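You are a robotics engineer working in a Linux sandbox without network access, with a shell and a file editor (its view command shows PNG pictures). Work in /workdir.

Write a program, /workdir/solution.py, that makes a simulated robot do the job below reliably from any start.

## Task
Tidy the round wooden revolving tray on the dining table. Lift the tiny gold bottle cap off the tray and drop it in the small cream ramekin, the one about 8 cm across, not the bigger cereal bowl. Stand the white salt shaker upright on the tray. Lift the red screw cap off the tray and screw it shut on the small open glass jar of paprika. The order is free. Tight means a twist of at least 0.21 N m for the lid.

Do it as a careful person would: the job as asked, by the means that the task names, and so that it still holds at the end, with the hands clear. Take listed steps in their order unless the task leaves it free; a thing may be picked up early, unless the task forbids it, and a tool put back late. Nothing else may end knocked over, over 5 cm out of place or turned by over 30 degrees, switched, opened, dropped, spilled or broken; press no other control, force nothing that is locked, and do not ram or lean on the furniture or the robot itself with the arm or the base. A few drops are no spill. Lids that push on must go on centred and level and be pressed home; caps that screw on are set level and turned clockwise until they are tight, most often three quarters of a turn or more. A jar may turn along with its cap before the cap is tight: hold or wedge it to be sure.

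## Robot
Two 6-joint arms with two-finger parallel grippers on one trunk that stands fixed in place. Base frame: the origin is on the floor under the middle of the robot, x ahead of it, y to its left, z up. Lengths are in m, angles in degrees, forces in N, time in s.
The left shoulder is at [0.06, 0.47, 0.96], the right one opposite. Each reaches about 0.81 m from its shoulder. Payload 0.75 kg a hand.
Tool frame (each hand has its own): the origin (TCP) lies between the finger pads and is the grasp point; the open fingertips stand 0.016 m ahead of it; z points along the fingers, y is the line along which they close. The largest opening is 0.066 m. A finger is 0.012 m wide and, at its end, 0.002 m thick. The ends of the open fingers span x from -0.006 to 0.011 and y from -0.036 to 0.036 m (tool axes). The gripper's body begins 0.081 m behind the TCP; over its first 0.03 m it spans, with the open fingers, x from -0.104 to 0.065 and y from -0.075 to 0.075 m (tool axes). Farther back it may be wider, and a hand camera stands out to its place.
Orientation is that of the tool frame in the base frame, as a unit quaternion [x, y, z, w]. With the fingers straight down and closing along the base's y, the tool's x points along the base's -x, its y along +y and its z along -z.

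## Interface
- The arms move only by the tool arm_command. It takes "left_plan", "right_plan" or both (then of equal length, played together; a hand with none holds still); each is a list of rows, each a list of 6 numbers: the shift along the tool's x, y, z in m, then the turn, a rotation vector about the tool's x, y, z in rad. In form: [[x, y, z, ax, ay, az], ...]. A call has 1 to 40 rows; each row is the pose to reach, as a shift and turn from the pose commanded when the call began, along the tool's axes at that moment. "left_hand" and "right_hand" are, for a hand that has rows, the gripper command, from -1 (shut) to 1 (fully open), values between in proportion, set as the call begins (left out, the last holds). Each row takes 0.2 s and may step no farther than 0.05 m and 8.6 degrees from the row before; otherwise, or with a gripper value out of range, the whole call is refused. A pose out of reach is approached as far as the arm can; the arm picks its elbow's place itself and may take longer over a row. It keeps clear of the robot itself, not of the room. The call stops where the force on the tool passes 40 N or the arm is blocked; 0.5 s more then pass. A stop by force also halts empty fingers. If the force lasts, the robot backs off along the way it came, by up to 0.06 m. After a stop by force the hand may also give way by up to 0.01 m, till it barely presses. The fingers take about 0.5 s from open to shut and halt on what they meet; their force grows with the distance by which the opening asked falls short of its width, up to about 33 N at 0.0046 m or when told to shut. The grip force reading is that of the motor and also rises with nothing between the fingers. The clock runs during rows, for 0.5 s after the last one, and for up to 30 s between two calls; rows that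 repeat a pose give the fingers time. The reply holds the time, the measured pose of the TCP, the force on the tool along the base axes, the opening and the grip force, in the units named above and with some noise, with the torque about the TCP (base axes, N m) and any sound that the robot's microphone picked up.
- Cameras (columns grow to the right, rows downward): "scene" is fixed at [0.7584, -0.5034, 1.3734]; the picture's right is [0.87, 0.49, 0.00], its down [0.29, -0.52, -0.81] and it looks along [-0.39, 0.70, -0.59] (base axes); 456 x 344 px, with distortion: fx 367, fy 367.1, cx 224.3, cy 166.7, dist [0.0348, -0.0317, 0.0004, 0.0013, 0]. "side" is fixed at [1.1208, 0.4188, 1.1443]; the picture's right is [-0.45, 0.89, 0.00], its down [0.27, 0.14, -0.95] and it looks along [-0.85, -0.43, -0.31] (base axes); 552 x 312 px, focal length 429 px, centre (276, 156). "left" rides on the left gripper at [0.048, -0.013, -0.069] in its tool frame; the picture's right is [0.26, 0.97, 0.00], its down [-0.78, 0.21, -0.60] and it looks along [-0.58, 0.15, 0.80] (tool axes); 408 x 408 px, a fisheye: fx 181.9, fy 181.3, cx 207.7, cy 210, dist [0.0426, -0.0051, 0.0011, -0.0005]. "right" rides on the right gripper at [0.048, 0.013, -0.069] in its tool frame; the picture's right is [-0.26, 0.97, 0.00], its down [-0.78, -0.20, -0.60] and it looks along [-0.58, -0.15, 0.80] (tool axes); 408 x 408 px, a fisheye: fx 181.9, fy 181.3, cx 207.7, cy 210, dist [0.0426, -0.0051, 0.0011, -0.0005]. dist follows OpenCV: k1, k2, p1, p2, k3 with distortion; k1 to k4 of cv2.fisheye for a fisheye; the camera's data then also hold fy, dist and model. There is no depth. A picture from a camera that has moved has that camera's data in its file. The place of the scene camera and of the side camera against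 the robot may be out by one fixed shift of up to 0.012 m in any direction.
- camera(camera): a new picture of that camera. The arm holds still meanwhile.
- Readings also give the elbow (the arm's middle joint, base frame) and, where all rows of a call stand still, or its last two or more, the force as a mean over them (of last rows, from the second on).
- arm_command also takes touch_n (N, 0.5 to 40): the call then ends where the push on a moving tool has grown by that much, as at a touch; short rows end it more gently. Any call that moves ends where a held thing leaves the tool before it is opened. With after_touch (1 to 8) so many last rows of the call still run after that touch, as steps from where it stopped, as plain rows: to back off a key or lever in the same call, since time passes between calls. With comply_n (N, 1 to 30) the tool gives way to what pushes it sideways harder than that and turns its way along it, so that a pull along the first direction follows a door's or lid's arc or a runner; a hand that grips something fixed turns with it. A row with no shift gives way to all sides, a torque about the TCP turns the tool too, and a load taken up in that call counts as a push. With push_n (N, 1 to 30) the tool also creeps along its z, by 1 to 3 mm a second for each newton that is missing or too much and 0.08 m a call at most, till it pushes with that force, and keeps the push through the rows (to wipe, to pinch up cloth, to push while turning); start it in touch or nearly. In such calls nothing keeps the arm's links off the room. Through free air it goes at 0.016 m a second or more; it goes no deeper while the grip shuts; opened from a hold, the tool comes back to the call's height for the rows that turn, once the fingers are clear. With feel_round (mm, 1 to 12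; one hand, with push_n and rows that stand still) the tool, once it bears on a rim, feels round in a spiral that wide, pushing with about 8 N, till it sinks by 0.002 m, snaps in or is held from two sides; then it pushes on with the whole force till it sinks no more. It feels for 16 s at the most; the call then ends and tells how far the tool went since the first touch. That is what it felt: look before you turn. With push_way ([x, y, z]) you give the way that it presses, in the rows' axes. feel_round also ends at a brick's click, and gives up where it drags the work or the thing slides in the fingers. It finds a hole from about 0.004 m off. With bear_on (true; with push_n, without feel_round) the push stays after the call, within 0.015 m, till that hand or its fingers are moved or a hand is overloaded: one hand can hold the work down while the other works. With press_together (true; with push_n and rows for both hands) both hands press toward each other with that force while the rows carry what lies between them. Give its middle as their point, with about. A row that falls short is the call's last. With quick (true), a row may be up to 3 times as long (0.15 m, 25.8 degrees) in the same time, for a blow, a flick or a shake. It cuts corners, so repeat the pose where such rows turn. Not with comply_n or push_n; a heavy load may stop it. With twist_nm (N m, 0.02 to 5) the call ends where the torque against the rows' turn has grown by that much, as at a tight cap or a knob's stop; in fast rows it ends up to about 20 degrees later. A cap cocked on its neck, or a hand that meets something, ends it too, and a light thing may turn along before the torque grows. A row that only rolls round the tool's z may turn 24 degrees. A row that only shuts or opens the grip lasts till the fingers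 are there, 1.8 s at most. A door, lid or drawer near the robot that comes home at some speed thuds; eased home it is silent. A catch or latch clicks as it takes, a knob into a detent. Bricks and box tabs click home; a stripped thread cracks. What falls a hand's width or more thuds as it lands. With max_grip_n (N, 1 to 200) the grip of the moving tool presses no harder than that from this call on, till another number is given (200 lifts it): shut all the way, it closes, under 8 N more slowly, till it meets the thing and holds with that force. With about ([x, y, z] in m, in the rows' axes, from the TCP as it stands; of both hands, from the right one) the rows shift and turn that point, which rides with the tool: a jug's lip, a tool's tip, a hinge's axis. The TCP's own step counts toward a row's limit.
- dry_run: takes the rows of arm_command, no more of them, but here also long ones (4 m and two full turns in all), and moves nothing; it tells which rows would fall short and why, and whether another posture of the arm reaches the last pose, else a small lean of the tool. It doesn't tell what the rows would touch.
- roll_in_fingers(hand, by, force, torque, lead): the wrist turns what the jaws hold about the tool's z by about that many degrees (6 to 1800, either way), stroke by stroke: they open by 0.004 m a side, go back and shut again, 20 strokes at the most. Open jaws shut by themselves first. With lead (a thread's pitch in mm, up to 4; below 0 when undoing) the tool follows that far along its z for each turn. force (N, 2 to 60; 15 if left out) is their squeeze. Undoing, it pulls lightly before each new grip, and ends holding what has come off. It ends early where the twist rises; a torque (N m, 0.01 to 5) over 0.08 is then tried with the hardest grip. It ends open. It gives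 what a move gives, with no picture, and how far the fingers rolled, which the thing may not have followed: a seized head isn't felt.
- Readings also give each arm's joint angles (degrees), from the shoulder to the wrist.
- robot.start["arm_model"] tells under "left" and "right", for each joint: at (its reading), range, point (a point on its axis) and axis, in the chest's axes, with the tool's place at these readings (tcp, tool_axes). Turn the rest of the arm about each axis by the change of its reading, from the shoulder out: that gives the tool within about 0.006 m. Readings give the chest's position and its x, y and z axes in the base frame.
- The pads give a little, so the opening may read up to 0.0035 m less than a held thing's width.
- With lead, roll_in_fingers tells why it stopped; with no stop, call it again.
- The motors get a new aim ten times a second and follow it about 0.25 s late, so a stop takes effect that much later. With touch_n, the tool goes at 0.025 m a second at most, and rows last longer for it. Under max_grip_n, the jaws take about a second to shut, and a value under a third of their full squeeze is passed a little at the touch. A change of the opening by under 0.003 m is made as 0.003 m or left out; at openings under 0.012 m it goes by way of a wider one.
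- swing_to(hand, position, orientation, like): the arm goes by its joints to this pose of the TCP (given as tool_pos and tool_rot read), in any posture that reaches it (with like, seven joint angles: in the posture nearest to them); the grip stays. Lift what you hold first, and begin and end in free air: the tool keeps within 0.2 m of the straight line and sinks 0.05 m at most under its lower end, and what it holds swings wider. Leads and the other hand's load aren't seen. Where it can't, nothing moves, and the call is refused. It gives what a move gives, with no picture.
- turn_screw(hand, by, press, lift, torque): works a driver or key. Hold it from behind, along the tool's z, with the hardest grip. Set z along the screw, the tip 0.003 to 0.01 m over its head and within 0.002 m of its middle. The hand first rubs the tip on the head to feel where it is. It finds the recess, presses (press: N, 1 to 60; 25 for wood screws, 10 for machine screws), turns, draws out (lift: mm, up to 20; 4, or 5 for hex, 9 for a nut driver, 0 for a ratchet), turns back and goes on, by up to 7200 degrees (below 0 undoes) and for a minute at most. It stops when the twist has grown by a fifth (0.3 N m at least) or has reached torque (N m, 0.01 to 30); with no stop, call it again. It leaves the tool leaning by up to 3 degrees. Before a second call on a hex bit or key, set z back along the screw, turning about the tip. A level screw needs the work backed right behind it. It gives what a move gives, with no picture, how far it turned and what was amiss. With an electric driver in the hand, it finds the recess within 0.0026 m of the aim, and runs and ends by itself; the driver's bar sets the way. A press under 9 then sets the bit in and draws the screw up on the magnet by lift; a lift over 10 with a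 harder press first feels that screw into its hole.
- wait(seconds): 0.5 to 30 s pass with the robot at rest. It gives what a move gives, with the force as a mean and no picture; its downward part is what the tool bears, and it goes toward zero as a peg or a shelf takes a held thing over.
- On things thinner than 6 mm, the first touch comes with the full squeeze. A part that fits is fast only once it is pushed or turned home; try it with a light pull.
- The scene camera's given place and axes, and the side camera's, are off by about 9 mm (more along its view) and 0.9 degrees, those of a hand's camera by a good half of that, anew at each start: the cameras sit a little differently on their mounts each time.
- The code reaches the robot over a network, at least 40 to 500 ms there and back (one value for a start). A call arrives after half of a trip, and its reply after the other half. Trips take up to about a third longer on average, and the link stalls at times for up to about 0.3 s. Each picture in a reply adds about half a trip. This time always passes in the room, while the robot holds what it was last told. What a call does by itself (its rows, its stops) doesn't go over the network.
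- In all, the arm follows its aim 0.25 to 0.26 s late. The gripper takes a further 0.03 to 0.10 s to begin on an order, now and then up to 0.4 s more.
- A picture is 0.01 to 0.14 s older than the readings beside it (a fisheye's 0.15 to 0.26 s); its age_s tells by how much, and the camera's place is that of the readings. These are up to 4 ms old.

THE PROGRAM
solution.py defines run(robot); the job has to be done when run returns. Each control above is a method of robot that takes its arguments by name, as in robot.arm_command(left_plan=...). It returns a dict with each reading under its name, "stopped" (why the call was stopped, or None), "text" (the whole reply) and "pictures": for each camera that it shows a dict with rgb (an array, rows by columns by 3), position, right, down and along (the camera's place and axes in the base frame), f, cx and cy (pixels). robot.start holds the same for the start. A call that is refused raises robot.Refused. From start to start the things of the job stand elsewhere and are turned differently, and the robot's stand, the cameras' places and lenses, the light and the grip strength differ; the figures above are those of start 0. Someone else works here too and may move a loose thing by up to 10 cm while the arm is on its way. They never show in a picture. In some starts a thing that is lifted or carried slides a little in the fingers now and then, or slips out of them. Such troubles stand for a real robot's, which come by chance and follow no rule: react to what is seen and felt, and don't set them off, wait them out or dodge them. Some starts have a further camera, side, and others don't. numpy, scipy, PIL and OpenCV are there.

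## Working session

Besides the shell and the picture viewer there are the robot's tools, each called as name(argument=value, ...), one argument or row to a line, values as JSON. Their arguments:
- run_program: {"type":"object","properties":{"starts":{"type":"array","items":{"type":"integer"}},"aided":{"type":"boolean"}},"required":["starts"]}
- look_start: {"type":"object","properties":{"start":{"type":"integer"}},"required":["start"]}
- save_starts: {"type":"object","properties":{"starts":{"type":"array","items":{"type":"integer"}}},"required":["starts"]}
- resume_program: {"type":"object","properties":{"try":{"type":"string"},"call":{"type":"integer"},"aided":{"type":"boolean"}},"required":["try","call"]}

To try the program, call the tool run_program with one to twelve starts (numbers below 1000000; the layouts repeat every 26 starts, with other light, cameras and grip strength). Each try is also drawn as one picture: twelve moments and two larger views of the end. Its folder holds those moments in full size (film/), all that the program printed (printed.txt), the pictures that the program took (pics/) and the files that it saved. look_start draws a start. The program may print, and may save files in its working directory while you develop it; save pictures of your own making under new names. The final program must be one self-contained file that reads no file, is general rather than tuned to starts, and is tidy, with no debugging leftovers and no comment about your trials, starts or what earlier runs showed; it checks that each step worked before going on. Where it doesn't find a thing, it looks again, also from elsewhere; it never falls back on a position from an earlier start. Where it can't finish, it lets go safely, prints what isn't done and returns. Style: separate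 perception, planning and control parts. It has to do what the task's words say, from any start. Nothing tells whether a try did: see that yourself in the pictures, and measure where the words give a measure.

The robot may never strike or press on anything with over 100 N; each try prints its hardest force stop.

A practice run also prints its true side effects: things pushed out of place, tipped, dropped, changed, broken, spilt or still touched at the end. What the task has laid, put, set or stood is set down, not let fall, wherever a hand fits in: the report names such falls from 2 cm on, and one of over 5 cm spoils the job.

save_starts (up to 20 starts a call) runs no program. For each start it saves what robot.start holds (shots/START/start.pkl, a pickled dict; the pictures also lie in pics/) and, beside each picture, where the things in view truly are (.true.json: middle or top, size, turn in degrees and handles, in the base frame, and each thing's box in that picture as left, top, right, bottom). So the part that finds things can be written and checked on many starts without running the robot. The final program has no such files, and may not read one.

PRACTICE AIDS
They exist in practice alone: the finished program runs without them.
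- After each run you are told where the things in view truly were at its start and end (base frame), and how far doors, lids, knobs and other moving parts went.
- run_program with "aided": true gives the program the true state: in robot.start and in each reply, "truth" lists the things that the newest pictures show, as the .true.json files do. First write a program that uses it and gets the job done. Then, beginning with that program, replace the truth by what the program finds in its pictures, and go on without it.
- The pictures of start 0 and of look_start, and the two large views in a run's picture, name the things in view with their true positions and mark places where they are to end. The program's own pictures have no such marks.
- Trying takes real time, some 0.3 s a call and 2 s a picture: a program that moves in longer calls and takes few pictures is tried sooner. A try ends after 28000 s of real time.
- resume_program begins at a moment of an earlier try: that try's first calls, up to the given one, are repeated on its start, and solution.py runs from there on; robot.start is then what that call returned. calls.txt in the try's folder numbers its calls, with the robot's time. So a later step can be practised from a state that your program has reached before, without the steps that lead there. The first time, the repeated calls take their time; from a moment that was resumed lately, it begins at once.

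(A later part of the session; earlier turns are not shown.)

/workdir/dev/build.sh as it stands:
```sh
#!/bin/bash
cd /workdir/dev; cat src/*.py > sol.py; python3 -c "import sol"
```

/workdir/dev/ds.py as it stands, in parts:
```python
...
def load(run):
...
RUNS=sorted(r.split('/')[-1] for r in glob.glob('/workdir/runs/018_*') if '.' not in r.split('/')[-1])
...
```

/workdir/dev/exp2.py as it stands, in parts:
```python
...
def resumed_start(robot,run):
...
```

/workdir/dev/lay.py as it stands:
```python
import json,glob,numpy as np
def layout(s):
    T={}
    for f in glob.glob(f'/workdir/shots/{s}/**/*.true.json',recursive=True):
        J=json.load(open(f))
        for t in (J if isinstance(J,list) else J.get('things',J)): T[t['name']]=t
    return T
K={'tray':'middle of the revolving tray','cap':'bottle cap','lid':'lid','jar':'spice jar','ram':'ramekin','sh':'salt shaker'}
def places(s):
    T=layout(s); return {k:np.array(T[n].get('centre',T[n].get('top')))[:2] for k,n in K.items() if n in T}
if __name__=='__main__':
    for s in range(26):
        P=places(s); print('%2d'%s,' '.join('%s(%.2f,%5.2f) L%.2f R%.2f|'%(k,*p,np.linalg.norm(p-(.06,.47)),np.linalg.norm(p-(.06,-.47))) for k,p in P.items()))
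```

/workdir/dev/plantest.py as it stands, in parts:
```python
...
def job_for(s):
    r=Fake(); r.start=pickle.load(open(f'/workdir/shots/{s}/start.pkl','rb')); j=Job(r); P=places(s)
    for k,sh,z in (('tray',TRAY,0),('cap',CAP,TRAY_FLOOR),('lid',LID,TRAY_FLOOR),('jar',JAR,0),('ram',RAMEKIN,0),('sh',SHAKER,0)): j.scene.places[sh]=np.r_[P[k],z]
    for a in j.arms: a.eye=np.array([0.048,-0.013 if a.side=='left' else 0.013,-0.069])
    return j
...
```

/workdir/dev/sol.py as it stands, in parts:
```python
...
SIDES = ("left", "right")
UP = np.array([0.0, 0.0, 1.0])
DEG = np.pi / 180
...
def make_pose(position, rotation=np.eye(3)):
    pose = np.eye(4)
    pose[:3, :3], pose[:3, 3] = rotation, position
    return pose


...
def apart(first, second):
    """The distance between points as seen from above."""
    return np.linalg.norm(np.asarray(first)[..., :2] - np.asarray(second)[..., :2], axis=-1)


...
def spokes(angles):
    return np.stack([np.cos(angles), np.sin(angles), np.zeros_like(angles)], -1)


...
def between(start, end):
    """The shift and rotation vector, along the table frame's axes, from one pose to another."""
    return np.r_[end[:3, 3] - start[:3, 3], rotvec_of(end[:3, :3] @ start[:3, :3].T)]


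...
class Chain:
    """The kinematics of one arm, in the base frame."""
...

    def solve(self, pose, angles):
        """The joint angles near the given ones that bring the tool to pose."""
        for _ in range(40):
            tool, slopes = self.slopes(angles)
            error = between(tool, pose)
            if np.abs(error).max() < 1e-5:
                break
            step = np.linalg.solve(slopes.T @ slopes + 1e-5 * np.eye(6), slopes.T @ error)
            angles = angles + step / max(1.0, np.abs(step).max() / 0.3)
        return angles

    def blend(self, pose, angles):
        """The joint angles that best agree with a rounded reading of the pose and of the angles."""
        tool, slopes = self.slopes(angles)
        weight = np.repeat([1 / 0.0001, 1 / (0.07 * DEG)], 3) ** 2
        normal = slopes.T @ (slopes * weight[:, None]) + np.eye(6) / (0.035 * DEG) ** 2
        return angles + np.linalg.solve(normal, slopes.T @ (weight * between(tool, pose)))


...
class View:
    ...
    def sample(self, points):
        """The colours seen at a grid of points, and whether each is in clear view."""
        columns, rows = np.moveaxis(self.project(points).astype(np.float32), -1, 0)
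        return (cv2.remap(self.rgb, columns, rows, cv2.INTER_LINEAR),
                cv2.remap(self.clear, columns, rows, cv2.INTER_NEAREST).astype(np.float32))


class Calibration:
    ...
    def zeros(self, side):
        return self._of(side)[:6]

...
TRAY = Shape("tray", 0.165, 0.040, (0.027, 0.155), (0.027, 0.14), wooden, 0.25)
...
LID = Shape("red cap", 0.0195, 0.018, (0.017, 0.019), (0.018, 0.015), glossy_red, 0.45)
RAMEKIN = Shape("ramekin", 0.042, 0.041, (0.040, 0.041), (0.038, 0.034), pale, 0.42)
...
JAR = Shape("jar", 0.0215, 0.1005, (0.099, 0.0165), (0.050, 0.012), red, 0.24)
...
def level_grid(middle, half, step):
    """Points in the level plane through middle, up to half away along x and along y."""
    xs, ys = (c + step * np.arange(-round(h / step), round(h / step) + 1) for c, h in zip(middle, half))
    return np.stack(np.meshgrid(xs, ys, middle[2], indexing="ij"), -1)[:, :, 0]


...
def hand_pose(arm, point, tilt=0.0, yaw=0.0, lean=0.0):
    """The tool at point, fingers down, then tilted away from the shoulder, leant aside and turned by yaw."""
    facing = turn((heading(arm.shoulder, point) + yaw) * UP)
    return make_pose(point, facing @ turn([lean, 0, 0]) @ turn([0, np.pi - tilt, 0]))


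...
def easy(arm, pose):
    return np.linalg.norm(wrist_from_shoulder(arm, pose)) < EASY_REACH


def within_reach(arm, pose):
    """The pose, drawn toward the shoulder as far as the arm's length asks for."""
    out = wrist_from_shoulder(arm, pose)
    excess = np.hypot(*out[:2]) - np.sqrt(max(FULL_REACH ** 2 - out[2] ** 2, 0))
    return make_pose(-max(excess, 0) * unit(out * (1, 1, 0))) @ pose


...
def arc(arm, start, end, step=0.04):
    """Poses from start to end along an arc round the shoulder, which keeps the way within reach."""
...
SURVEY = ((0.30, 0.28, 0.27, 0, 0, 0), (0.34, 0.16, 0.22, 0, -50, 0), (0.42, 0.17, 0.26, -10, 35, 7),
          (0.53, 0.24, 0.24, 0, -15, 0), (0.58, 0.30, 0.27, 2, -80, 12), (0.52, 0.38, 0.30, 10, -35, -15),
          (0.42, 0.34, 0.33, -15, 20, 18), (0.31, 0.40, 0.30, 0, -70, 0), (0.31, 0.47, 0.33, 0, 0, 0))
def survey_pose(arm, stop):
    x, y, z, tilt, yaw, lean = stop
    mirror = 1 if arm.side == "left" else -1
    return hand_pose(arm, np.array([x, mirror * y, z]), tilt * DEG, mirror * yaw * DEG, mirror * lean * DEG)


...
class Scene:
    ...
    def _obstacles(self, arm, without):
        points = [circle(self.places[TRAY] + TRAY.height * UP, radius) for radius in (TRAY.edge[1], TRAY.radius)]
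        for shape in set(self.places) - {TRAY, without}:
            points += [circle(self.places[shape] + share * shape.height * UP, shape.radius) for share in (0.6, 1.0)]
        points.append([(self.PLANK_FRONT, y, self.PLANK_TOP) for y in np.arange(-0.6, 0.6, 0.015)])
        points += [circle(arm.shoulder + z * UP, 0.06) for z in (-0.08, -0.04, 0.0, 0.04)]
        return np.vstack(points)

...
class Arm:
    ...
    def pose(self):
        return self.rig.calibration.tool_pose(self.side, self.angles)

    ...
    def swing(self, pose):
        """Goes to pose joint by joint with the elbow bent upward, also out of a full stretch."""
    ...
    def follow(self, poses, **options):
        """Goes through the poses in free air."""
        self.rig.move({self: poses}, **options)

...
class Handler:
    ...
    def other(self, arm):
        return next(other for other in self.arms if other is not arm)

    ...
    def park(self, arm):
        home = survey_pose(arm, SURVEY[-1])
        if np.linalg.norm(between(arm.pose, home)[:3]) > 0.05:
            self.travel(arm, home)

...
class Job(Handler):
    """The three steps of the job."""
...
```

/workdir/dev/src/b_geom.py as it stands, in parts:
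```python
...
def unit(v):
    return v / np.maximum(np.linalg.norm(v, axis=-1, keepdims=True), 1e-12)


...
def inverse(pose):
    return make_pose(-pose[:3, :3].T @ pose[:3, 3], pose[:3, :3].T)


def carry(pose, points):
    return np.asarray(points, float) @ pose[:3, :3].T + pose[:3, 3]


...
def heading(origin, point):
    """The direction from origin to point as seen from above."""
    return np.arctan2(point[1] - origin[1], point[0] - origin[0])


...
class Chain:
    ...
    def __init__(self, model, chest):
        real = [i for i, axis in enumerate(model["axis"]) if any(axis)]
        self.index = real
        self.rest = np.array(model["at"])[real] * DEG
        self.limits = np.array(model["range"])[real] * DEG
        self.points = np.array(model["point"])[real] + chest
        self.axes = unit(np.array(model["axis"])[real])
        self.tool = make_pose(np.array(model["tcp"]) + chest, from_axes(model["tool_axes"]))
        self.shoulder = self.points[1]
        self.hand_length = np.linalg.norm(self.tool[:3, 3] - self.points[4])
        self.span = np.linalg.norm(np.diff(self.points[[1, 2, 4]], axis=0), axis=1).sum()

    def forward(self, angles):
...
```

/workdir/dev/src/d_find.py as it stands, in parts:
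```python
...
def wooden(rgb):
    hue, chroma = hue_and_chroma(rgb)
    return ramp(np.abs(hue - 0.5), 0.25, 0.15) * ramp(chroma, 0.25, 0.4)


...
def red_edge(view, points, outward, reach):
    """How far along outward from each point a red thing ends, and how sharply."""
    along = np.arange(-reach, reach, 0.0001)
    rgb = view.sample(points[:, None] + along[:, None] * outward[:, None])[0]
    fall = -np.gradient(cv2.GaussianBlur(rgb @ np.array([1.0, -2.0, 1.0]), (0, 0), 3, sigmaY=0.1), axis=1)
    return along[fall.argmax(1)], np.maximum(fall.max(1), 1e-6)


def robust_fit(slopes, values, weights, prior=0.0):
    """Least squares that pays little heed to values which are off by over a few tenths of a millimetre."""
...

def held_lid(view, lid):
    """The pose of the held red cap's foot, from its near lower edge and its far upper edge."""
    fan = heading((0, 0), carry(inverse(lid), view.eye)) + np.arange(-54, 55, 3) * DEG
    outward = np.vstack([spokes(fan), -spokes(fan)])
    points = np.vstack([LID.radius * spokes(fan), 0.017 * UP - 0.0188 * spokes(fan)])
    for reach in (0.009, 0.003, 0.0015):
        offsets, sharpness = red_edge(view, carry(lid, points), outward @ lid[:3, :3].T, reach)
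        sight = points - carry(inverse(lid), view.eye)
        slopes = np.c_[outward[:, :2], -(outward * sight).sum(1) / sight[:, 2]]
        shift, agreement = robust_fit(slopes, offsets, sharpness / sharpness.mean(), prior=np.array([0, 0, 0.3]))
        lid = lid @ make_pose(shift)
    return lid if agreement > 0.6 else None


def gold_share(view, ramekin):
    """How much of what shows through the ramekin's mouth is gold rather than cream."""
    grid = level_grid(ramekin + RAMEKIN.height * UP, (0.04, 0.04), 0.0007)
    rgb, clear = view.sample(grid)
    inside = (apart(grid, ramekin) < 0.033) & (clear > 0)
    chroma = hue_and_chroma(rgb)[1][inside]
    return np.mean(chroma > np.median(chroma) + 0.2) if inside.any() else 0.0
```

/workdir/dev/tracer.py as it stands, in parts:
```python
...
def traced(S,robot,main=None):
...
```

```bash
cd /workdir/dev; cat > study.py <<'E'
import sys; sys.path.insert(0,'/workdir/dev')
from plantest import *
import sol
def boxes(gap):
    i=gap/2
    return np.array([[(-0.007,i,0.004),(0.008,i+0.006,0.016)],[(-0.013,i,-0.012),(0.013,i+0.014,0.004)],[(-0.02,i,-0.03),(0.02,i+0.02,-0.012)],[(-0.027,i,-0.078),(0.027,i+0.026,-0.03)],
      [(-0.022,0,-0.105),(0.02,0.076,-0.078)],[(-0.035,0,-0.22),(0.03,0.035,-0.08)],[(0.028,0,-0.09),(0.063,0.024,-0.068)],[(-0.104,0,-0.135),(-0.06,0.022,-0.095)],[(-0.114,0,-0.135),(0,0.022,-0.108)]])
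sol.hand_boxes=boxes
def on_table(s,p,tray,m):
    if s in (1,3,6,13,16,19): return (p[...,0]>0.26+m)&(p[...,1]<0.125-m)
    return ((p-tray)@np.array([-0.707,-0.707,0])<0.195-m)
if __name__=='__main__':
  for s in range(26):
    j=job_for(s); S=j.scene; home=S.places.pop(JAR); del S.places[LID]; tray=S.places[TRAY]
    g=level_grid(home,(0.24,0.24),0.01).reshape(-1,3); ok=on_table(s,g,tray,0.035)&(apart(g,tray)>0.165+0.0215+0.01)&(apart(g,S.places[RAMEKIN])>0.042+0.0215+0.012)&(g[:,0]>0.18+0.0215+0.015)
    g=np.vstack([home,g[ok]]); best=[]
    for arm in j.arms:
        h=j.other(arm)
        for p in g:
            if not easy(arm,hand_pose(arm,p+0.125*UP)): continue
            c=[(t,y,hand_pose(h,p+z*UP,t*DEG,y*DEG)) for t,z in ((87,0.068),(82,0.063)) for y in range(-60,61,10)]
            c=[x for x in c if easy(h,x[2])]
            if not c: continue
            # room without ground
            P=[x[2] for x in c]; pts=S._obstacles(h,None)
            def rm(P):
                P=np.array(P); loc=(pts-P[:,None,:3,3])@P[:,:3,:3]; loc[...,1]=abs(loc[...,1])
                cam=np.einsum('nij,j->ni',P[:,:3,:3],[0.05,0,-0.08])+P[:,:3,3]
                return np.minimum(np.min([np.linalg.norm(loc-np.clip(loc,*b),axis=-1).min(1) for b in boxes(0.066)],0),np.where(apart(cam,tray)<0.165,0,1))
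            r=np.minimum(rm(P),rm([q@make_pose(-0.03*UP) for q in P]))
            for x,rr in zip(c,r):
                d=apart(p,home); best.append((float((d>0)*10+100*d+0.1*abs(x[1])+0.5*(87-x[0])+2000*max(0.016-rr,0)),arm.side,p,d,x[0],x[1],rr))
    b=min(best,key=lambda b:b[0]); print('%2d cost %3.0f screw %s spot (%.2f %.2f) moved %3.0f tilt %d yaw %3d room %2.0f  rtray %.0f'%(s,b[0],b[1],*b[2][:2],b[3]*1000,b[4],b[5],b[6]*1000,1000*apart(b[2],tray)),'| in place:',[(round(b[0]),b[1],b[4],b[5],round(b[6]*1000)) for b in sorted([b for b in best if b[3]==0],key=lambda b:b[0])[:1]])
E
python3 study.py
```

```text
 0 cost  12 screw left spot (0.36 0.09) moved  20 tilt 87 yaw   0 room 17  rtray 221 | in place: [(14, 'left', 87, -10, 10)]
 1 cost  12 screw left spot (0.32 0.06) moved   0 tilt 82 yaw  10 room 12  rtray 285 | in place: [(12, 'left', 82, 10, 12)]
 2 cost  33 screw left spot (0.25 0.23) moved 102 tilt 82 yaw  30 room 13  rtray 275 | in place: []
 3 cost   1 screw right spot (0.34 -0.05) moved   0 tilt 87 yaw -10 room 27  rtray 205 | in place: [(1, 'right', 87, -10, 27)]
 4 cost   4 screw left spot (0.32 0.14) moved   0 tilt 87 yaw  10 room 15  rtray 237 | in place: [(4, 'left', 87, 10, 15)]
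 5 cost   0 screw left spot (0.34 0.21) moved   0 tilt 87 yaw   0 room 26  rtray 292 | in place: [(0, 'left', 87, 0, 26)]
 6 cost  25 screw right spot (0.36 -0.06) moved 146 tilt 87 yaw   0 room 16  rtray 201 | in place: []
 7 cost  16 screw left spot (0.27 0.20) moved   0 tilt 87 yaw  20 room  9  rtray 243 | in place: [(16, 'left', 87, 20, 9)]
 8 cost   3 screw left spot (0.26 0.17) moved   0 tilt 87 yaw  30 room 20  rtray 294 | in place: [(3, 'left', 87, 30, 20)]
 9 cost  22 screw left spot (0.31 0.25) moved  30 tilt 87 yaw   0 room 11  rtray 241 | in place: []
10 cost  48 screw left spot (0.24 0.27) moved  64 tilt 87 yaw   0 room  0  rtray 201 | in place: []
11 cost  21 screw left spot (0.27 0.24) moved  91 tilt 87 yaw  20 room 16  rtray 261 | in place: []
12 cost  21 screw left spot (0.25 0.22) moved  10 tilt 82 yaw  30 room 14  rtray 276 | in place: [(28, 'left', 87, 20, 3)]
13 cost   8 screw left spot (0.41 0.07) moved   0 tilt 87 yaw -20 room 13  rtray 273 | in place: [(8, 'left', 87, -20, 13)]
14 cost   1 screw left spot (0.33 0.11) moved   0 tilt 87 yaw  10 room 43  rtray 268 | in place: [(1, 'left', 87, 10, 43)]
15 cost  29 screw left spot (0.25 0.23) moved   0 tilt 87 yaw  20 room  3  rtray 219 | in place: [(29, 'left', 87, 20, 3)]
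16 cost  21 screw right spot (0.30 -0.03) moved  22 tilt 87 yaw -10 room 12  rtray 237 | in place: [(25, 'left', 87, 10, 4)]
17 cost   2 screw left spot (0.29 0.19) moved   0 tilt 87 yaw  20 room 35  rtray 331 | in place: [(2, 'left', 87, 20, 35)]
18 cost   0 screw left spot (0.33 0.22) moved   0 tilt 87 yaw   0 room 27  rtray 297 | in place: [(0, 'left', 87, 0, 27)]
19 cost  19 screw right spot (0.35 0.02) moved  82 tilt 87 yaw -10 room 29  rtray 204 | in place: []
20 cost  41 screw left spot (0.26 0.25) moved  76 tilt 82 yaw  20 room  7  rtray 253 | in place: []
21 cost  44 screw left spot (0.26 0.25) moved  50 tilt 87 yaw  20 room  3  rtray 210 | in place: []
22 cost  47 screw left spot (0.30 0.25) moved 108 tilt 87 yaw   0 room  3  rtray 209 | in place: []
23 cost  46 screw left spot (0.24 0.23) moved 102 tilt 87 yaw  30 room  4  rtray 248 | in place: []
24 cost  28 screw left spot (0.27 0.18) moved   0 tilt 87 yaw  20 room  3  rtray 202 | in place: [(28, 'left', 87, 20, 3)]
25 cost  20 screw left spot (0.27 0.15) moved  22 tilt 87 yaw  20 room 13  rtray 237 | in place: [(27, 'left', 87, 10, 3)]
```

```bash
cd /workdir/dev; python3 plantest.py 2>&1 | cut -d'|' -f1,2,4,6,7,8; python3 - <<'E'
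from lay import *
T=layout(7)
for k in T: print(k,{a:b for a,b in T[k].items() if a!='name'})
E
```

```text
 0 lid l t 6 y  -0 c 7|seat l t 6 y  -0 c 7|jar l t 0 y  -0 c40|cap l t39 y  20 c48|drop l t 0 y  -0 c33 z44|sh r t45 y  40 c69 o25 2s
 1 lid r t 6 y   0 c 7|seat r t 6 y  -0 c 7|jar r t 6 y  -0 c35|cap r t 0 y  -0 c 0|drop r t66 y   0 c118 z68|sh r t 0 y  -0 c 0 o0 3s
 2 lid l t 0 y  -0 c 1|seat l t 0 y  -0 c 1|jar l t 0 y  30 c35|cap l t 0 y  -0 c 0|drop l t 0 y  -0 c33 z44|sh r t39 y  -0 c51 o45 2s
 3 lid r t 0 y  -0 c 1|seat r t 0 y  -0 c 1|jar r t 0 y  20 c29|cap r t 0 y  -0 c 0|drop r t36 y  -0 c75 z52|sh r t 0 y  -0 c 0 o0 3s
 4 lid l t 0 y  -0 c 1|seat l t 0 y  -0 c 1|jar l t 0 y  -0 c37|cap l t24 y  70 c37|drop l t 0 y  -0 c33 z44|sh r t39 y  -0 c51 o45 2s
 5 lid l t 9 y   0 c10|seat l t 9 y  -0 c10|jar l t 0 y  -0 c40|cap l t33 y  -0 c33|drop l t 0 y  -0 c33 z44|sh r t36 y  40 c50 o45 2s
 6 lid r t18 y  10 c20|seat r t18 y  -0 c19|jar r t18 y  -0 c45|cap r t 0 y  -0 c 0|drop r t24 y  -0 c63 z52|sh r t 0 y  -0 c 0 o0 2s
 7 lid l t 0 y  -0 c 1|seat l t 0 y  -0 c 1|jar l t 0 y  -0 c33|cap l t 9 y   0 c 9|drop l t 0 y  -0 c33 z44|sh r t39 y  -0 c51 o45 2s
 8 lid l t 0 y  -0 c 1|seat l t 0 y  -0 c 1|jar l t 0 y  -0 c36|cap l t18 y  40 c20|drop l t 0 y  -0 c33 z44|sh r t39 y  -0 c51 o45 3s
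 9 lid l t 0 y  -0 c 1|seat l t 0 y  -0 c 1|jar l t 0 y  -0 c34|cap l t 3 y  -0 c 3|drop l t 0 y  -0 c33 z44|sh r t39 y  -0 c51 o45 2s
10 lid l t 0 y  -0 c 1|seat l t 0 y  -0 c 1|jar l t 0 y  -0 c28|cap l t 0 y  -0 c 0|drop l t 0 y -20 c34 z44|sh l t48 y  -0 c48 o0 2s
11 lid l t 0 y  -0 c 1|seat l t 0 y  -0 c 1|jar l t 0 y  -0 c32|cap l t 0 y  -0 c 0|drop l t 0 y  -0 c33 z44|sh r t66 y  -0 c78 o45 2s
12 lid l t 0 y  -0 c 1|seat l t 0 y  -0 c 1|jar l t 0 y  -0 c34|cap l t24 y  -0 c24|drop l t 0 y  -0 c33 z44|sh l t51 y -10 c52 o0 2s
13 lid r t21 y  10 c23|seat r t21 y   0 c22|jar l t 0 y  -0 c47|cap r t 0 y  -0 c 0|drop r t36 y  -0 c75 z52|sh r t 0 y  -0 c 0 o0 2s
14 lid l t 9 y  10 c11|seat l t 9 y  -0 c10|jar l t 0 y  -0 c41|cap l t18 y  -0 c18|drop l t 0 y  -0 c33 z44|sh r t36 y  -0 c48 o45 2s
15 lid l t 0 y  -0 c 1|seat l t 0 y  -0 c 1|jar l t 0 y  10 c30|cap l t 0 y  -0 c 0|drop l t 0 y  -0 c33 z44|sh l t39 y  -0 c39 o0 2s
16 lid r t 0 y  -0 c 1|seat r t 0 y  -0 c 1|jar r t 0 y  -0 c28|cap r t 0 y  -0 c 0|drop r t12 y  10 c50 z44|sh r t 0 y  -0 c 0 o0 3s
17 lid l t 9 y   0 c10|seat l t 9 y  -0 c10|jar l t 0 y  -0 c41|cap NONE|drop l t 0 y  -0 c33 z44|sh r t45 y  50 c54 o25 2s
18 lid l t 6 y  -0 c 7|seat l t 6 y  -0 c 7|jar l t 0 y  -0 c40|cap l t24 y  -0 c24|drop l t 0 y  -0 c33 z44|sh r t36 y  -0 c48 o45 2s
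19 lid r t18 y  -0 c19|seat r t18 y   0 c19|jar l t 0 y  -0 c44|cap r t 0 y  -0 c 0|drop r t60 y  10 c134 z68|sh r t 0 y  40 c 2 o0 2s
20 lid l t 0 y  -0 c 1|seat l t 0 y  -0 c 1|jar l t 0 y  30 c34|cap l t 6 y   0 c 6|drop l t 0 y  -0 c33 z44|sh r t42 y  -0 c54 o45 2s
21 lid l t 0 y  -0 c 1|seat l t 0 y  -0 c 1|jar l t 0 y  -0 c28|cap l t 0 y  -0 c 0|drop l t 0 y  -0 c33 z44|sh l t33 y  -0 c33 o0 2s
22 lid l t 0 y  -0 c 1|seat l t 0 y  -0 c 1|jar l t 0 y  -0 c32|cap l t12 y  -0 c12|drop l t 0 y  20 c34 z44|sh r t42 y  -0 c54 o45 2s
23 lid l t 0 y  -0 c 1|seat l t 0 y  -0 c 1|jar l t 0 y  40 c33|cap l t 0 y 110 c 8|drop l t 0 y  -0 c33 z44|sh r t42 y  -0 c54 o45 2s
24 lid l t 0 y  -0 c 1|seat l t 0 y  -0 c 1|jar l t 0 y  10 c31|cap l t 9 y  -0 c 9|drop l t 0 y  -0 c33 z44|sh r t45 y   0 c57 o45 2s
25 lid l t 0 y  -0 c 1|seat l t 0 y  -0 c 1|jar l t 0 y  -0 c33|cap l t 0 y  -0 c 0|drop l t 0 y  -0 c33 z44|sh r t39 y  -0 c51 o45 2s
bottle cap {'centre': [0.573, 0.155, 0.78], 'size': [0.029, 0.029, 0.006], 'yaw': 22.0, 'tilt': 0, 'foot_top_z': [0.777, 0.783]}
ramekin {'centre': [0.292, 0.398, 0.77], 'size': [0.084, 0.08, 0.041], 'yaw': -7.0, 'tilt': 0, 'foot_top_z': [0.75, 0.791], 'box': [230, 46, 284, 97]}
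salt shaker {'centre': [0.643, -0.113, 0.791], 'size': [0.042, 0.042, 0.082], 'yaw': 141.0, 'tilt': 0, 'foot_top_z': [0.75, 0.832]}
middle of the revolving tray {'top': [0.501, 0.135, 0.777], 'size': [0.2, 0.2], 'yaw': 45.0}
spice jar {'centre': [0.266, 0.197, 0.8], 'size': [0.043, 0.043, 0.1], 'yaw': -97.0, 'tilt': 0, 'foot_top_z': [0.75, 0.85], 'box': [106, 3, 168, 55]}
lid {'centre': [0.417, 0.149, 0.786], 'size': [0.039, 0.039, 0.018], 'yaw': 45.0, 'tilt': 0, 'foot_top_z': [0.777, 0.795], 'box': [92, 95, 119, 121]}
revolving tray top {'centre': [0.501, 0.135, 0.772], 'handles': [[0.618, 0.252, 0.786]], 'moves': 'turns', 'axis': [0.0, 0.0, 1.0], 'pivot': [0.501, 0.135, 0.77], 'now': -0.0, 'shut_open': [0.0, 360.0], 'box': [26, 47, 185, 212]}
blue dish cloth {'centre': [0.621, 0.438, 0.751], 'corners': [[0.62, 0.652, 0.752], [0.41, 0.432, 0.751], [0.633, 0.227, 0.751], [0.843, 0.448, 0.751]], 'top_z': 0.752, 'own_corners': [[0.843, 0.448, 0.751], [0.62, 0.652, 0.752], [0.41, 0.432, 0.751], [0.633, 0.227, 0.751]], 'lies_open': 1.0, 'box': [148, 133, 272, 261]}
```

```bash
cd /workdir/dev; python3 - <<'E'
import re
p='src/b_geom.py'; s=open(p).read()
old=s[s.index("    def solve(self, pose, angles):"):s.index("    def blend(")]
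new='''    def solve(self, pose, near):
        """The joint angles that bring the tool to pose; with the wrist straight, the forearm's roll stays as in near."""
        angles, weight, stay = near, np.repeat([400.0, 1.0], 3), np.array([1e-5, 1e-5, 1e-5, 0.004, 1e-5, 1e-5])
        for _ in range(40):
            tool, slopes = self.slopes(angles)
            step = np.linalg.solve(slopes.T * weight @ slopes + np.diag(stay),
                                   slopes.T * weight @ between(tool, pose) + stay * (near - angles))
            angles = angles + step / max(1.0, np.abs(step).max() / 0.3)
            if np.abs(step).max() < 1e-5:
                break
        return angles

'''
open(p,'w').write(s.replace(old,new))
E
./build.sh; cat > /workdir/solution.py <<'E'
import sys; sys.path.insert(0,'/workdir/dev')
from sol import *
import sol,tracer,exp2,pickle
def run(robot):
    robot,D=exp2.resumed_start(robot,'020_start3')
    def main(r):
        j=Job(r); j.rig.calibration.values=D['values']
        for a in j.arms:
            m=1 if a.side=='left' else -1
            for d,yaw in ((0.66,0),(0.66,1),(0.66,3),(0.56,0),(0.56,-2),(0.72,0)):
                p=np.array([0.06,m*0.47,0.24])+d*spokes(np.array(-m*35*DEG))
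                o=[]
                try:
                    for t,y in ((20,yaw),(87,yaw),(87,25),(87,yaw),(20,yaw)):
                        P=within_reach(a,hand_pose(a,p,t*DEG,y*DEG)); t0=r.t; a.follow(arc(a,a.pose,P)); e=between(P,a.pose)
                        o.append('q%s e%.0f/%.1f %.1fs'%(np.round(a.angles[3:]/DEG).astype(int),1000*np.linalg.norm(e[:3]),np.linalg.norm(e[3:])/DEG,r.t-t0))
                except Trouble as e:
                    o.append(str(e)); a.swing(survey_pose(a,SURVEY[-1]))
                print(a.side[0],d,yaw,*o[1:],sep=' | ')
            j.scene.places[TRAY]=np.array([0.45,-0.23,0]); j.park(a)
    tracer.traced(sol,robot,main)
E
grep -n "camera" ../runs/020_start3/calls.txt | sed -n 17,20p
```

```text
26:26 27.7 s camera
27:27 27.9 s camera
29:29 52.1 s camera
31:31 53.9 s camera
```

resume_program(
  try="020_start3",
  call=27,
)

```text
start 3: the program ran to its end; ended at 154 s after 49 calls; force stops 1, the hardest at 40 N; side effects: none; picture: runs/024_start3/film.png
truly, at the start (base frame, m): bottle cap middle [0.362, -0.273, 0.78], turned -41.0 degrees; ramekin middle [0.542, 0.026, 0.77], turned -174.0 degrees; salt shaker middle [0.39, -0.441, 0.791], turned -32.0 degrees; middle of the revolving tray top [0.45, -0.227, 0.777], turned 0.0 degrees; spice jar middle [0.341, -0.053, 0.8], turned 166.0 degrees; lid middle [0.4, -0.157, 0.786], turned 0.0 degrees; revolving tray top middle [0.45, -0.227, 0.772], turned to -0.0 degrees (shut 0.0, open 360.0)
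truly, at the end (base frame, m): bottle cap middle [0.362, -0.273, 0.78], turned -41.0 degrees; ramekin middle [0.542, 0.026, 0.77], turned -174.0 degrees; salt shaker middle [0.39, -0.441, 0.791], turned -32.0 degrees; middle of the revolving tray top [0.45, -0.227, 0.777], turned 0.0 degrees; spice jar middle [0.341, -0.053, 0.8], turned 166.0 degrees; mug middle [0.413, -0.696, 0.796], turned -160.0 degrees; revolving tray top middle [0.45, -0.227, 0.772], turned to -0.0 degrees (shut 0.0, open 360.0); lid middle [0.4, -0.157, 0.786], turned 0.0 degrees
truly, parts that move: revolving tray top turns from 0 (shut) to 360 (open) degrees: -0 at the start, -0 to -0 on the way, -0 at the end
l | 0.66 | 0 | a move was stopped (left hand out of reach, approached as far as the arm can)
l | 0.66 | 1 | q[  1 -34   2] e7/0.8 2.8s | q[ 53 -45 -39] e3/0.3 1.6s | q[  0 -33   3] e4/0.3 1.6s | q[-3 78  7] e1/0.3 3.0s
l | 0.66 | 3 | a move was stopped (left hand out of reach, approached as far as the arm can)
l | 0.56 | 0 | q[ -2 -45   5] e3/0.5 2.8s | q[ 47 -54 -28] e1/0.4 1.8s | q[ -2 -45   5] e3/0.3 1.8s | q[-3 65  6] e3/0.4 3.0s
l | 0.56 | -2 | a move was stopped (left hand out of reach, approached as far as the arm can)
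l | 0.72 | 0 | q[ -2 -24   6] e1/0.3 2.8s | q[ 63 -39 -53] e1/0.1 1.8s | q[ -2 -24   5] e7/0.8 1.8s | q[-3 78  6] e3/0.5 3.0s
r | 0.66 | 0 | q[  2 -30  -2] e13/0.7 2.8s | q[-55 -42  44] e3/0.6 1.8s | q[  2 -31  -2] e4/0.7 1.8s | q[ 2 80 -2] e4/0.4 3.0s
r | 0.66 | 1
r | 0.66 | 3 | a move was stopped (right hand out of reach, approached as far as the arm can)
r | 0.56 | 0 | q[  2 -43  -1] e2/0.4 2.9s | q[-47 -52  32] e5/0.5 1.7s | q[  2 -43  -1] e1/0.2 2.0s | q[ 2 67 -1] e3/0.4 3.0s
r | 0.56 | -2 | a move was stopped (right hand out of reach, approached as far as the arm can)
r | 0.72 | 0 | q[  2 -22  -2] e3/0.4 3.2s | q[-64 -37  57] e3/0.2 1.9s | q[  1 -22   0] e6/0.7 1.8s | q[ 3 80 -2] e2/0.3 3.0s
calls 50 pics 0 time 154
```

```bash
cd /workdir/dev; grep -n "STOP\|reach" ../runs/024_start3/trace.txt | cut -c1-420; python3 - <<'E'
import pickle,numpy as np
L=pickle.load(open('/workdir/runs/024_start3/log.pkl','rb'))['log']
for i,(n,kw,r) in enumerate(L):
    if r.get('stopped') or any('reach' in k for k in r):
        s='left' if 'left_plan' in kw else 'right'
        print(i,L[i-1][2].get(s+'_joint angles'),'->',r[s+'_joint angles'],r[s+'_tool_pos'])
E
```

```text
2:  [2 34.4s] arm11  l p[596.5 110.4 251.8] t65 y0 l2 F[ 4 -7  1] T-0.11 g66.0  [('left hand out of reach, approached as far as the arm can', "row 8 (row 8: the arm can't take that pose from this posture; short by 0.005 m and 7.0 degrees)")]
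10:  [10 53.2s] arm12  l p[588.9  99.3 237.1] t64 y2 l-1 F[ 4 -6  2] T-0.05 g66.0  [('left hand out of reach, approached as far as the arm can', "row 8 (row 8: the arm can't take that pose from this posture; short by 0.002 m and 4.0 degrees)")]
18:  [18 71.9s] arm11  l p[519.  148.  239.8] t59 y-1 l0 F[ 16 -10  -2] T-0.05 g66.0  [('left hand out of reach, approached as far as the arm can', "row 7 (row 7: the arm can't take that pose from this posture; short by 0.005 m and 6.0 degrees)")]
33:  [31 106.2s] arm3  r p[ 564.7 -114.5  238.5] t20 y1 l-0 F[14  8  7] T0.03 g66.0 STOP stopped in row 3 (right hand): the force on the tool passed its limit at 40 N (the reading 
36:  [34 114.7s] arm12  r p[583.2 -99.  223.6] t63 y2 l-1 F[5 1 1] T0.01 g66.0  [('right hand out of reach, approached as far as the arm can', "row 8 (row 8: the arm can't take that pose from this posture; short by 0.003 m and 4.0 degrees)")]
44:  [42 133.4s] arm11  r p[ 518.  -146.   240.9] t60 y-1 l1 F[15 13 -2] T-0.03 g66.0  [('right hand out of reach, approached as far as the arm can', "row 7 (row 7: the arm can't take that pose from this posture; short by 0.002 m and 5.0 degrees)")]
2 [36.7, 43.9, 0.0, 34.8, -4.2, 79.5, 6.1] -> [35.8, 26.1, 0.0, 86.4, -23.3, 1.4, 24.9] [0.5853, 0.0944, 1.0077]
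10 [37.0, 43.4, 0.0, 38.5, -3.8, 77.5, 9.0] -> [37.1, 27.3, 0.0, 86.4, -26.6, 2.0, 31.3] [0.5771, 0.0835, 0.993]
18 [36.1, 27.8, 0.0, 65.6, -1.7, 65.7, 3.1] -> [36.1, 12.8, 0.0, 105.5, 17.8, 2.5, -16.1] [0.5108, 0.1374, 0.9954]
31 [33.7, 45.3, 0.0, 35.8, 2.3, 80.4, -1.9] -> [33.7, 45.3, 0.0, 35.7, 2.5, 80.4, -2.4] [0.5672, -0.1217, 0.9863]
34 [33.3, 43.7, 0.0, 39.7, 4.1, 78.6, -5.3] -> [33.4, 28.3, 0.0, 87.5, 39.0, 3.2, -39.7] [0.5908, -0.1114, 0.9702]
42 [33.8, 28.5, 0.0, 65.0, 1.7, 67.8, 0.4] -> [34.2, 13.4, 0.0, 105.5, -22.1, 3.1, 24.2] [0.5255, -0.1589, 0.9878]
```

```bash
cd /workdir/dev; python3 - <<'E'
import pickle,numpy as np
L=pickle.load(open('/workdir/runs/024_start3/log.pkl','rb'))['log']
print(L[31][2]['text']); print(L[30][2]['right_joint angles'],L[30][2]['right_force']); print(np.round(L[31][1]['right_plan'],4))
D=L[0][2]['arm_model']['right']; print(D)
E
```

```text
time: 106.2
left_tool_pos: [0.3068, 0.4734, 1.088]
left_tool_rot: [-0.039, 0.999, 0.023, 0.025]
left_force: [-1.3, -1.4, -2.2]
left_torque: [0.09, -0.27, 0.02]
left_finger_gap: 0.066
left_grasp_force: 0.1
left_joint angles: [1.5, -22.8, 0.0, 107.5, -2.8, 92.7, 5.7]
left_elbow: [-0.0011, 0.4721, 1.2599]
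right_tool_pos: [0.5672, -0.1217, 0.9863]
right_tool_rot: [-0.305, 0.938, 0.064, 0.15]
right_force: [13.6, 7.9, 6.6]
right_torque: [-0.21, 0.39, 0.05]
right_finger_gap: 0.066
right_grasp_force: 0.0
right_joint angles: [33.7, 45.3, 0.0, 35.7, 2.5, 80.4, -2.4]
right_elbow: [0.2721, -0.329, 1.1289]
right joints allow a turn about the tool's z of: [170.0, -170.0]
chest position: [-0.0001, 0.0, 0.96]
chest axes: [[1.0, 0.0, 0.0], [0.0, 1.0, 0.0], [0.0, 0.0, 1.0]]
stops so far: 1, the hardest at 40 N
stopped in row 3 (right hand): the force on the tool passed its limit at 40 N (the readings are from after the stop); the commanded pose is now the measured one
[33.7, 45.3, 0.0, 35.8, 2.3, 80.4, -1.9] [-29.5, -18.9, -10.2]
[[-0.0052  0.0005 -0.0119  0.0019 -0.0218 -0.0042]
 [-0.0055 -0.0018 -0.0244 -0.0034 -0.0403 -0.0126]
 [-0.0055 -0.0018 -0.0244 -0.0034 -0.0403 -0.0126]]
{'at': [25.22, -9.97, 0.0, 91.91, 0.13, 98.56, 25.08], 'range': [[-175.0, 175.0], [-104.0, 70.0], [0.0, 0.0], [2.0, 178.0], [-175.0, 175.0], [-105.0, 126.0], [-175.0, 175.0]], 'point': [[0.06, -0.47, -0.048], [0.06, -0.47, 0.0], [0.06, -0.47, 0.0], [0.066, -0.4672, 0.3058], [0.2452, -0.3828, 0.3339], [0.3348, -0.3406, 0.3479], [0.3339, -0.3408, 0.2431]], 'axis': [[0.0, 0.0, 1.0], [-0.4261, 0.9047, 0.0], [0.0, 0.0, 0.0], [-0.4261, 0.9047, 0.0], [0.8957, 0.4219, 0.1404], [-0.4264, 0.9045, 0.0023], [-0.0087, -0.0016, -1.0]], 'slides': [False, False, False, False, False, False, False], 'tcp': [0.3331, -0.3409, 0.1482], 'tool_axes': [[-1.0, -0.0019, 0.0079], [-0.0019, 1.0, -0.0016], [-0.0079, -0.0016, -1.0]]}
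```

```bash
cd /workdir/dev; python3 - <<'E'
import pickle,numpy as np,glob
for f in sorted(glob.glob('/workdir/runs/0{18,19,20}*/log.pkl'))+sorted(glob.glob('/workdir/runs/01[89]*/log.pkl'))+sorted(glob.glob('/workdir/runs/02[04]*/log.pkl')):
    L=pickle.load(open(f,'rb'))['log']; o=[]
    for s in ('left','right'):
        R=np.array([(np.linalg.norm(r[s+'_force']),r[s+'_joint angles'][3]-11.2) for n,kw,r in L if s+'_plan' in kw and r[s+'_joint angles'][3]<70 and r[s+'_tool_pos'][2]>0.83] or [(0,90)])
        k=R[:,0]*np.sin(np.radians(R[:,1])); i=k.argmax(); o.append('%s n%d max F*sin %.1f (F %.0f bend %.0f)'%(s[0],len(R),k[i],*R[i]))
    print(f.split('/')[-2],*o,[r['stopped'][:60] for n,kw,r in L if r.get('stopped') and 'limit' in r['stopped']])
E
```

```text
018_start52 l n14 max F*sin 22.1 (F 33 bend 41) r n8 max F*sin 19.8 (F 26 bend 50) []
018_start53 l n9 max F*sin 20.2 (F 26 bend 52) r n5 max F*sin 20.4 (F 27 bend 50) []
018_start54 l n8 max F*sin 20.0 (F 26 bend 50) r n8 max F*sin 21.7 (F 33 bend 42) []
018_start57 l n9 max F*sin 20.0 (F 26 bend 49) r n11 max F*sin 19.6 (F 26 bend 50) []
018_start62 l n7 max F*sin 19.5 (F 29 bend 42) r n8 max F*sin 21.1 (F 32 bend 42) []
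018_start65 l n11 max F*sin 21.3 (F 32 bend 42) r n8 max F*sin 18.3 (F 24 bend 50) []
018_start69 l n8 max F*sin 20.6 (F 27 bend 50) r n11 max F*sin 17.2 (F 22 bend 53) []
018_start7 l n8 max F*sin 18.8 (F 28 bend 42) r n8 max F*sin 18.1 (F 24 bend 50) []
018_start71 l n11 max F*sin 20.6 (F 31 bend 42) r n10 max F*sin 18.3 (F 23 bend 53) []
018_start74 l n8 max F*sin 18.7 (F 25 bend 50) r n8 max F*sin 18.3 (F 24 bend 49) []
019_start3 l n15 max F*sin 19.9 (F 30 bend 42) r n31 max F*sin 23.5 (F 30 bend 51) []
019_start7 l n182 max F*sin 20.6 (F 25 bend 57) r n145 max F*sin 20.7 (F 31 bend 43) []
020_start3 l n10 max F*sin 19.3 (F 25 bend 50) r n20 max F*sin 23.7 (F 32 bend 49) []
020_start7 l n40 max F*sin 19.2 (F 28 bend 43) r n16 max F*sin 19.8 (F 26 bend 49) []
024_start3 l n10 max F*sin 18.4 (F 22 bend 55) r n10 max F*sin 20.7 (F 25 bend 54) ['stopped in row 3 (right hand): the force on the tool passed ']
```

```bash
cd /workdir/dev; cat > /tmp/fr.py <<'E'
import sys; sys.path.insert(0,'/workdir/dev')
from ds import *
for f in sorted(glob.glob('/workdir/runs/01[89]*/log.pkl'))+sorted(glob.glob('/workdir/runs/020*/log.pkl')):
    L=pickle.load(open(f,'rb'))['log']; st=L[0][2]; o=[]
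    for s in SIDES:
        ch=Chain(st['arm_model'][s],np.array(st['chest position'])); T=[]
        for n,kw,r in L[:29]:
            if s+'_plan' in kw:
                q=np.array(r[s+'_joint angles'])[ch.index]*DEG; J=ch.slopes(q)[1]; T.append(J.T@np.r_[r[s+'_force'],r[s+'_torque']])
        T=np.array(T); o.append('%s t2 %.1f..%.1f t3 %.1f..%.1f t5 %.2f..%.2f'%(s[0],T[:,1].min(),T[:,1].max(),T[:,2].min(),T[:,2].max(),T[:,4].min(),T[:,4].max()))
    print(f.split('/')[-2].ljust(12),*o,sep=' | ')
L=pickle.load(open('/workdir/runs/024_start3/log.pkl','rb'))['log']; st=L[0][2]
for n,kw,r in L[1:]:
  for s in SIDES:
    if s+'_plan' in kw and r[s+'_joint angles'][3]<60:
        ch=Chain(st['arm_model'][s],np.array(st['chest position'])); q=np.array(r[s+'_joint angles'])[ch.index]*DEG; print(s,'bend %.0f F %.0f'%(q[2]/DEG-11.2,np.linalg.norm(r[s+'_force'])),ch.slopes(q)[1].T@np.r_[r[s+'_force'],r[s+'_torque']])
E
python3 /tmp/fr.py
```

```text
018_start52  | l t2 -2.4..3.0 t3 -7.8..7.2 t5 -6.21..5.83 | r t2 -0.8..2.8 t3 -5.9..6.9 t5 -5.33..5.47
018_start53  | l t2 -0.8..2.9 t3 -5.5..7.1 t5 -4.79..5.85 | r t2 -1.5..3.2 t3 -6.4..7.2 t5 -5.48..5.31
018_start54  | l t2 -2.0..2.7 t3 -6.7..6.6 t5 -5.46..4.82 | r t2 -2.5..3.3 t3 -7.8..7.1 t5 -6.06..5.42
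018_start57  | l t2 -1.8..2.3 t3 -6.1..6.2 t5 -5.09..4.26 | r t2 -1.1..2.4 t3 -6.0..6.2 t5 -5.29..4.32
018_start62  | l t2 -1.5..2.2 t3 -6.6..6.0 t5 -5.45..5.15 | r t2 -2.8..2.8 t3 -7.7..7.0 t5 -5.91..5.74
018_start65  | l t2 -2.4..3.5 t3 -7.6..7.3 t5 -6.01..5.08 | r t2 -0.8..2.7 t3 -5.7..6.1 t5 -5.13..5.07
018_start69  | l t2 -1.2..3.8 t3 -6.6..7.6 t5 -5.51..5.88 | r t2 -0.5..2.4 t3 -4.5..5.8 t5 -4.20..4.84
018_start7   | l t2 -1.7..2.4 t3 -6.5..5.9 t5 -5.27..4.88 | r t2 -0.4..2.5 t3 -5.5..6.3 t5 -4.97..5.14
018_start71  | l t2 -1.9..3.3 t3 -7.2..7.1 t5 -5.92..5.38 | r t2 -0.5..2.8 t3 -4.8..6.3 t5 -4.03..5.06
018_start74  | l t2 -1.9..3.2 t3 -5.9..7.0 t5 -5.18..5.53 | r t2 -0.5..2.9 t3 -5.3..6.6 t5 -5.09..5.32
019_start3   | l t2 -1.6..2.0 t3 -6.7..5.9 t5 -5.53..4.25 | r t2 -1.6..3.2 t3 -6.4..6.8 t5 -4.95..5.26
019_start7   | l t2 -1.6..2.4 t3 -6.4..6.0 t5 -5.23..4.82 | r t2 -0.8..2.5 t3 -5.8..6.3 t5 -4.62..5.12
020_start3   | l t2 -1.0..2.0 t3 -5.8..5.0 t5 -4.99..4.27 | r t2 -1.9..3.3 t3 -7.4..7.1 t5 -6.12..5.46
020_start7   | l t2 -1.6..2.5 t3 -6.4..6.0 t5 -5.25..4.74 | r t2 -1.1..2.3 t3 -6.2..6.1 t5 -5.25..4.21
left bend 24 F 33 [-0.93  4.01  7.1  -0.06  6.14 -0.01]
left bend 29 F 32 [-0.69  3.26  7.02 -0.05  6.01 -0.01]
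left bend 27 F 33 [-0.35  4.23  7.46 -0.05  6.15  0.03]
left bend 27 F 36 [ 0.29 -2.77 -7.33 -0.12 -6.77 -0.04]
left bend 27 F 32 [-0.37  4.43  7.51  0.03  6.04 -0.04]
left bend 26 F 32 [-0.46  3.92  7.11  0.07  5.93 -0.03]
right bend 24 F 36 [-0.43  5.35  8.41 -0.26  6.9   0.03]
right bend 25 F 36 [0.61 4.98 8.29 0.01 6.9  0.02]
right bend 25 F 17 [-0.68 -3.2  -4.17 -0.11 -2.95 -0.01]
right bend 29 F 35 [-0.43  4.34  8.1  -0.43  6.64 -0.02]
right bend 26 F 36 [ 0.12  4.93  8.29 -0.13  6.83 -0.01]
right bend 26 F 35 [ 0.    4.44  7.86 -0.15  6.58 -0.05]
```

```bash
cd /workdir/dev; cp -r src src_020; python3 - <<'E'
p='src/b_geom.py'; s=open(p).read()
old=s[s.index("    def solve(self, pose, near):"):s.index("    def blend(")]
new='''    def solve(self, pose, angles):
        """The joint angles near the given ones that bring the tool to pose."""
        for _ in range(40):
            tool, slopes = self.slopes(angles)
            error = between(tool, pose)
            if np.abs(error).max() < 1e-5:
                break
            step = np.linalg.solve(slopes.T @ slopes + 1e-5 * np.eye(6), slopes.T @ error)
            angles = angles + step / max(1.0, np.abs(step).max() / 0.3)
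        return angles

'''
s=s.replace(old,new)
s=s.replace("        self.span = np.linalg.norm(np.diff(self.points[[1, 2, 4]], axis=0), axis=1).sum()\n","        self.upper_arm, self.forearm = np.linalg.norm(np.diff(self.points[[1, 2, 4]], axis=0), axis=1)\n")
open(p,'w').write(s)

p='src/d_find.py'; s=open(p).read()
old=s[s.index("def held_lid("):s.index("def gold_share(")]
new='''def fit_lid(view, lid, points, tangents, reaches):
    """Shifts the red cap's pose until points of its outline, given in its own frame, lie on red edges."""
    for reach in reaches:
        normals = unit(np.cross(tangents, points - carry(inverse(lid), view.eye)))
        normals *= np.sign((normals * (points - LID.height / 2 * UP)).sum(1, keepdims=True))
        offsets, sharpness = red_edge(view, carry(lid, points), normals @ lid[:3, :3].T, reach)
        shift, agreement = robust_fit(normals, offsets, sharpness / sharpness.mean(), prior=np.array([0, 0, 0.15]))
        lid = lid @ make_pose(shift)
    return lid if agreement > 0.6 else None


def lid_from_above(view, lid):
    """The pose of the held red cap's foot, from its near lower edge and its far upper edge."""
    fan = spokes(heading((0, 0), carry(inverse(lid), view.eye)) + np.arange(-54, 55, 3) * DEG)
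    points = np.vstack([LID.radius * fan, 0.017 * UP - 0.0188 * fan])
    return fit_lid(view, lid, points, np.cross(UP, points), (0.007, 0.0025, 0.0012))


def lid_from_beside(view, lid):
    """The pose of the foot of the red cap on the jar, from its near upper edge and its two flanks."""
    eye = carry(inverse(lid), view.eye)
    near, aside = heading((0, 0), eye), np.arccos(LID.radius / np.hypot(*eye[:2]))
    top = 0.0174 * UP + 0.0191 * spokes(near + np.arange(-50, 51, 5) * DEG)
    flanks = [height * UP + LID.radius * spokes(near + way * aside)
              for way in (1, -1) for height in np.arange(0.004, 0.0141, 0.0005)]
    tangents = np.vstack([np.cross(UP, top), np.tile(UP, (len(flanks), 1))])
    return fit_lid(view, lid, np.vstack([top, flanks]), tangents, (0.012, 0.005, 0.002))


def table_margin(views, middle, half, step):
    """A level grid, and how far within the wooden table top each of its points lies."""
    grid = level_grid(middle, half, step)
    votes, voters = np.zeros((2,) + grid.shape[:2])
    for view in views:
        rgb, clear = view.sample(grid)
        counts = clear * (unit(view.eye - grid)[..., 2] > 0.55) * (rgb.max(-1) > 70)
        votes, voters = votes + counts * (wooden(rgb) > 0.5), voters + counts
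    wood = cv2.morphologyEx((votes > 0.7 * np.maximum(voters, 2)).astype(np.uint8), cv2.MORPH_OPEN, np.ones((5, 5)))
    top = np.zeros_like(wood)
    outlines = cv2.findContours(wood, cv2.RETR_EXTERNAL, cv2.CHAIN_APPROX_SIMPLE)[0]
    if outlines:
        cv2.fillConvexPoly(top, cv2.convexHull(max(outlines, key=cv2.contourArea)), 1)
    return grid, step * cv2.distanceTransform(np.pad(top, 1), cv2.DIST_L2, 5)[1:-1, 1:-1]


'''
s=s.replace(old,new); open(p,'w').write(s)
E
./build.sh; cat > /tmp/tm.py <<'E'
import sys; sys.path.insert(0,'/workdir/dev')
from ds import *
import warnings; warnings.simplefilter('ignore')
out=[]
for run in RUNS:
    D=load(run); g,m=table_margin(D['survey'],np.array([0.42,0.0,0.0]),(0.3,0.55),0.004); ims=[]
    for v in D['survey']:
        rgb,c=v.sample(g); w=c*(unit(v.eye-g)[...,2]>0.55)*(rgb.max(-1)>70); ims.append(np.where(w[...,None]>0,rgb,np.nan))
    im=np.nan_to_num(np.nanmedian(np.array(ims,np.float32),0)).astype(np.uint8)
    im[(m>0)&(m<0.0041)]=(0,255,0); im[(m>0.035)&(m<0.0391)]=(0,0,255)
    out.append(cv2.resize(im[::-1,::-1,::-1],None,fx=1.7,fy=1.7,interpolation=cv2.INTER_NEAREST))
while len(out)%3: out.append(out[0]*0)
cv2.imwrite('/tmp/tm.png',np.vstack([np.hstack(out[i:i+3]) for i in range(0,len(out),3)]))
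E
python3 /tmp/tm.py
```

```text
(no output)
```

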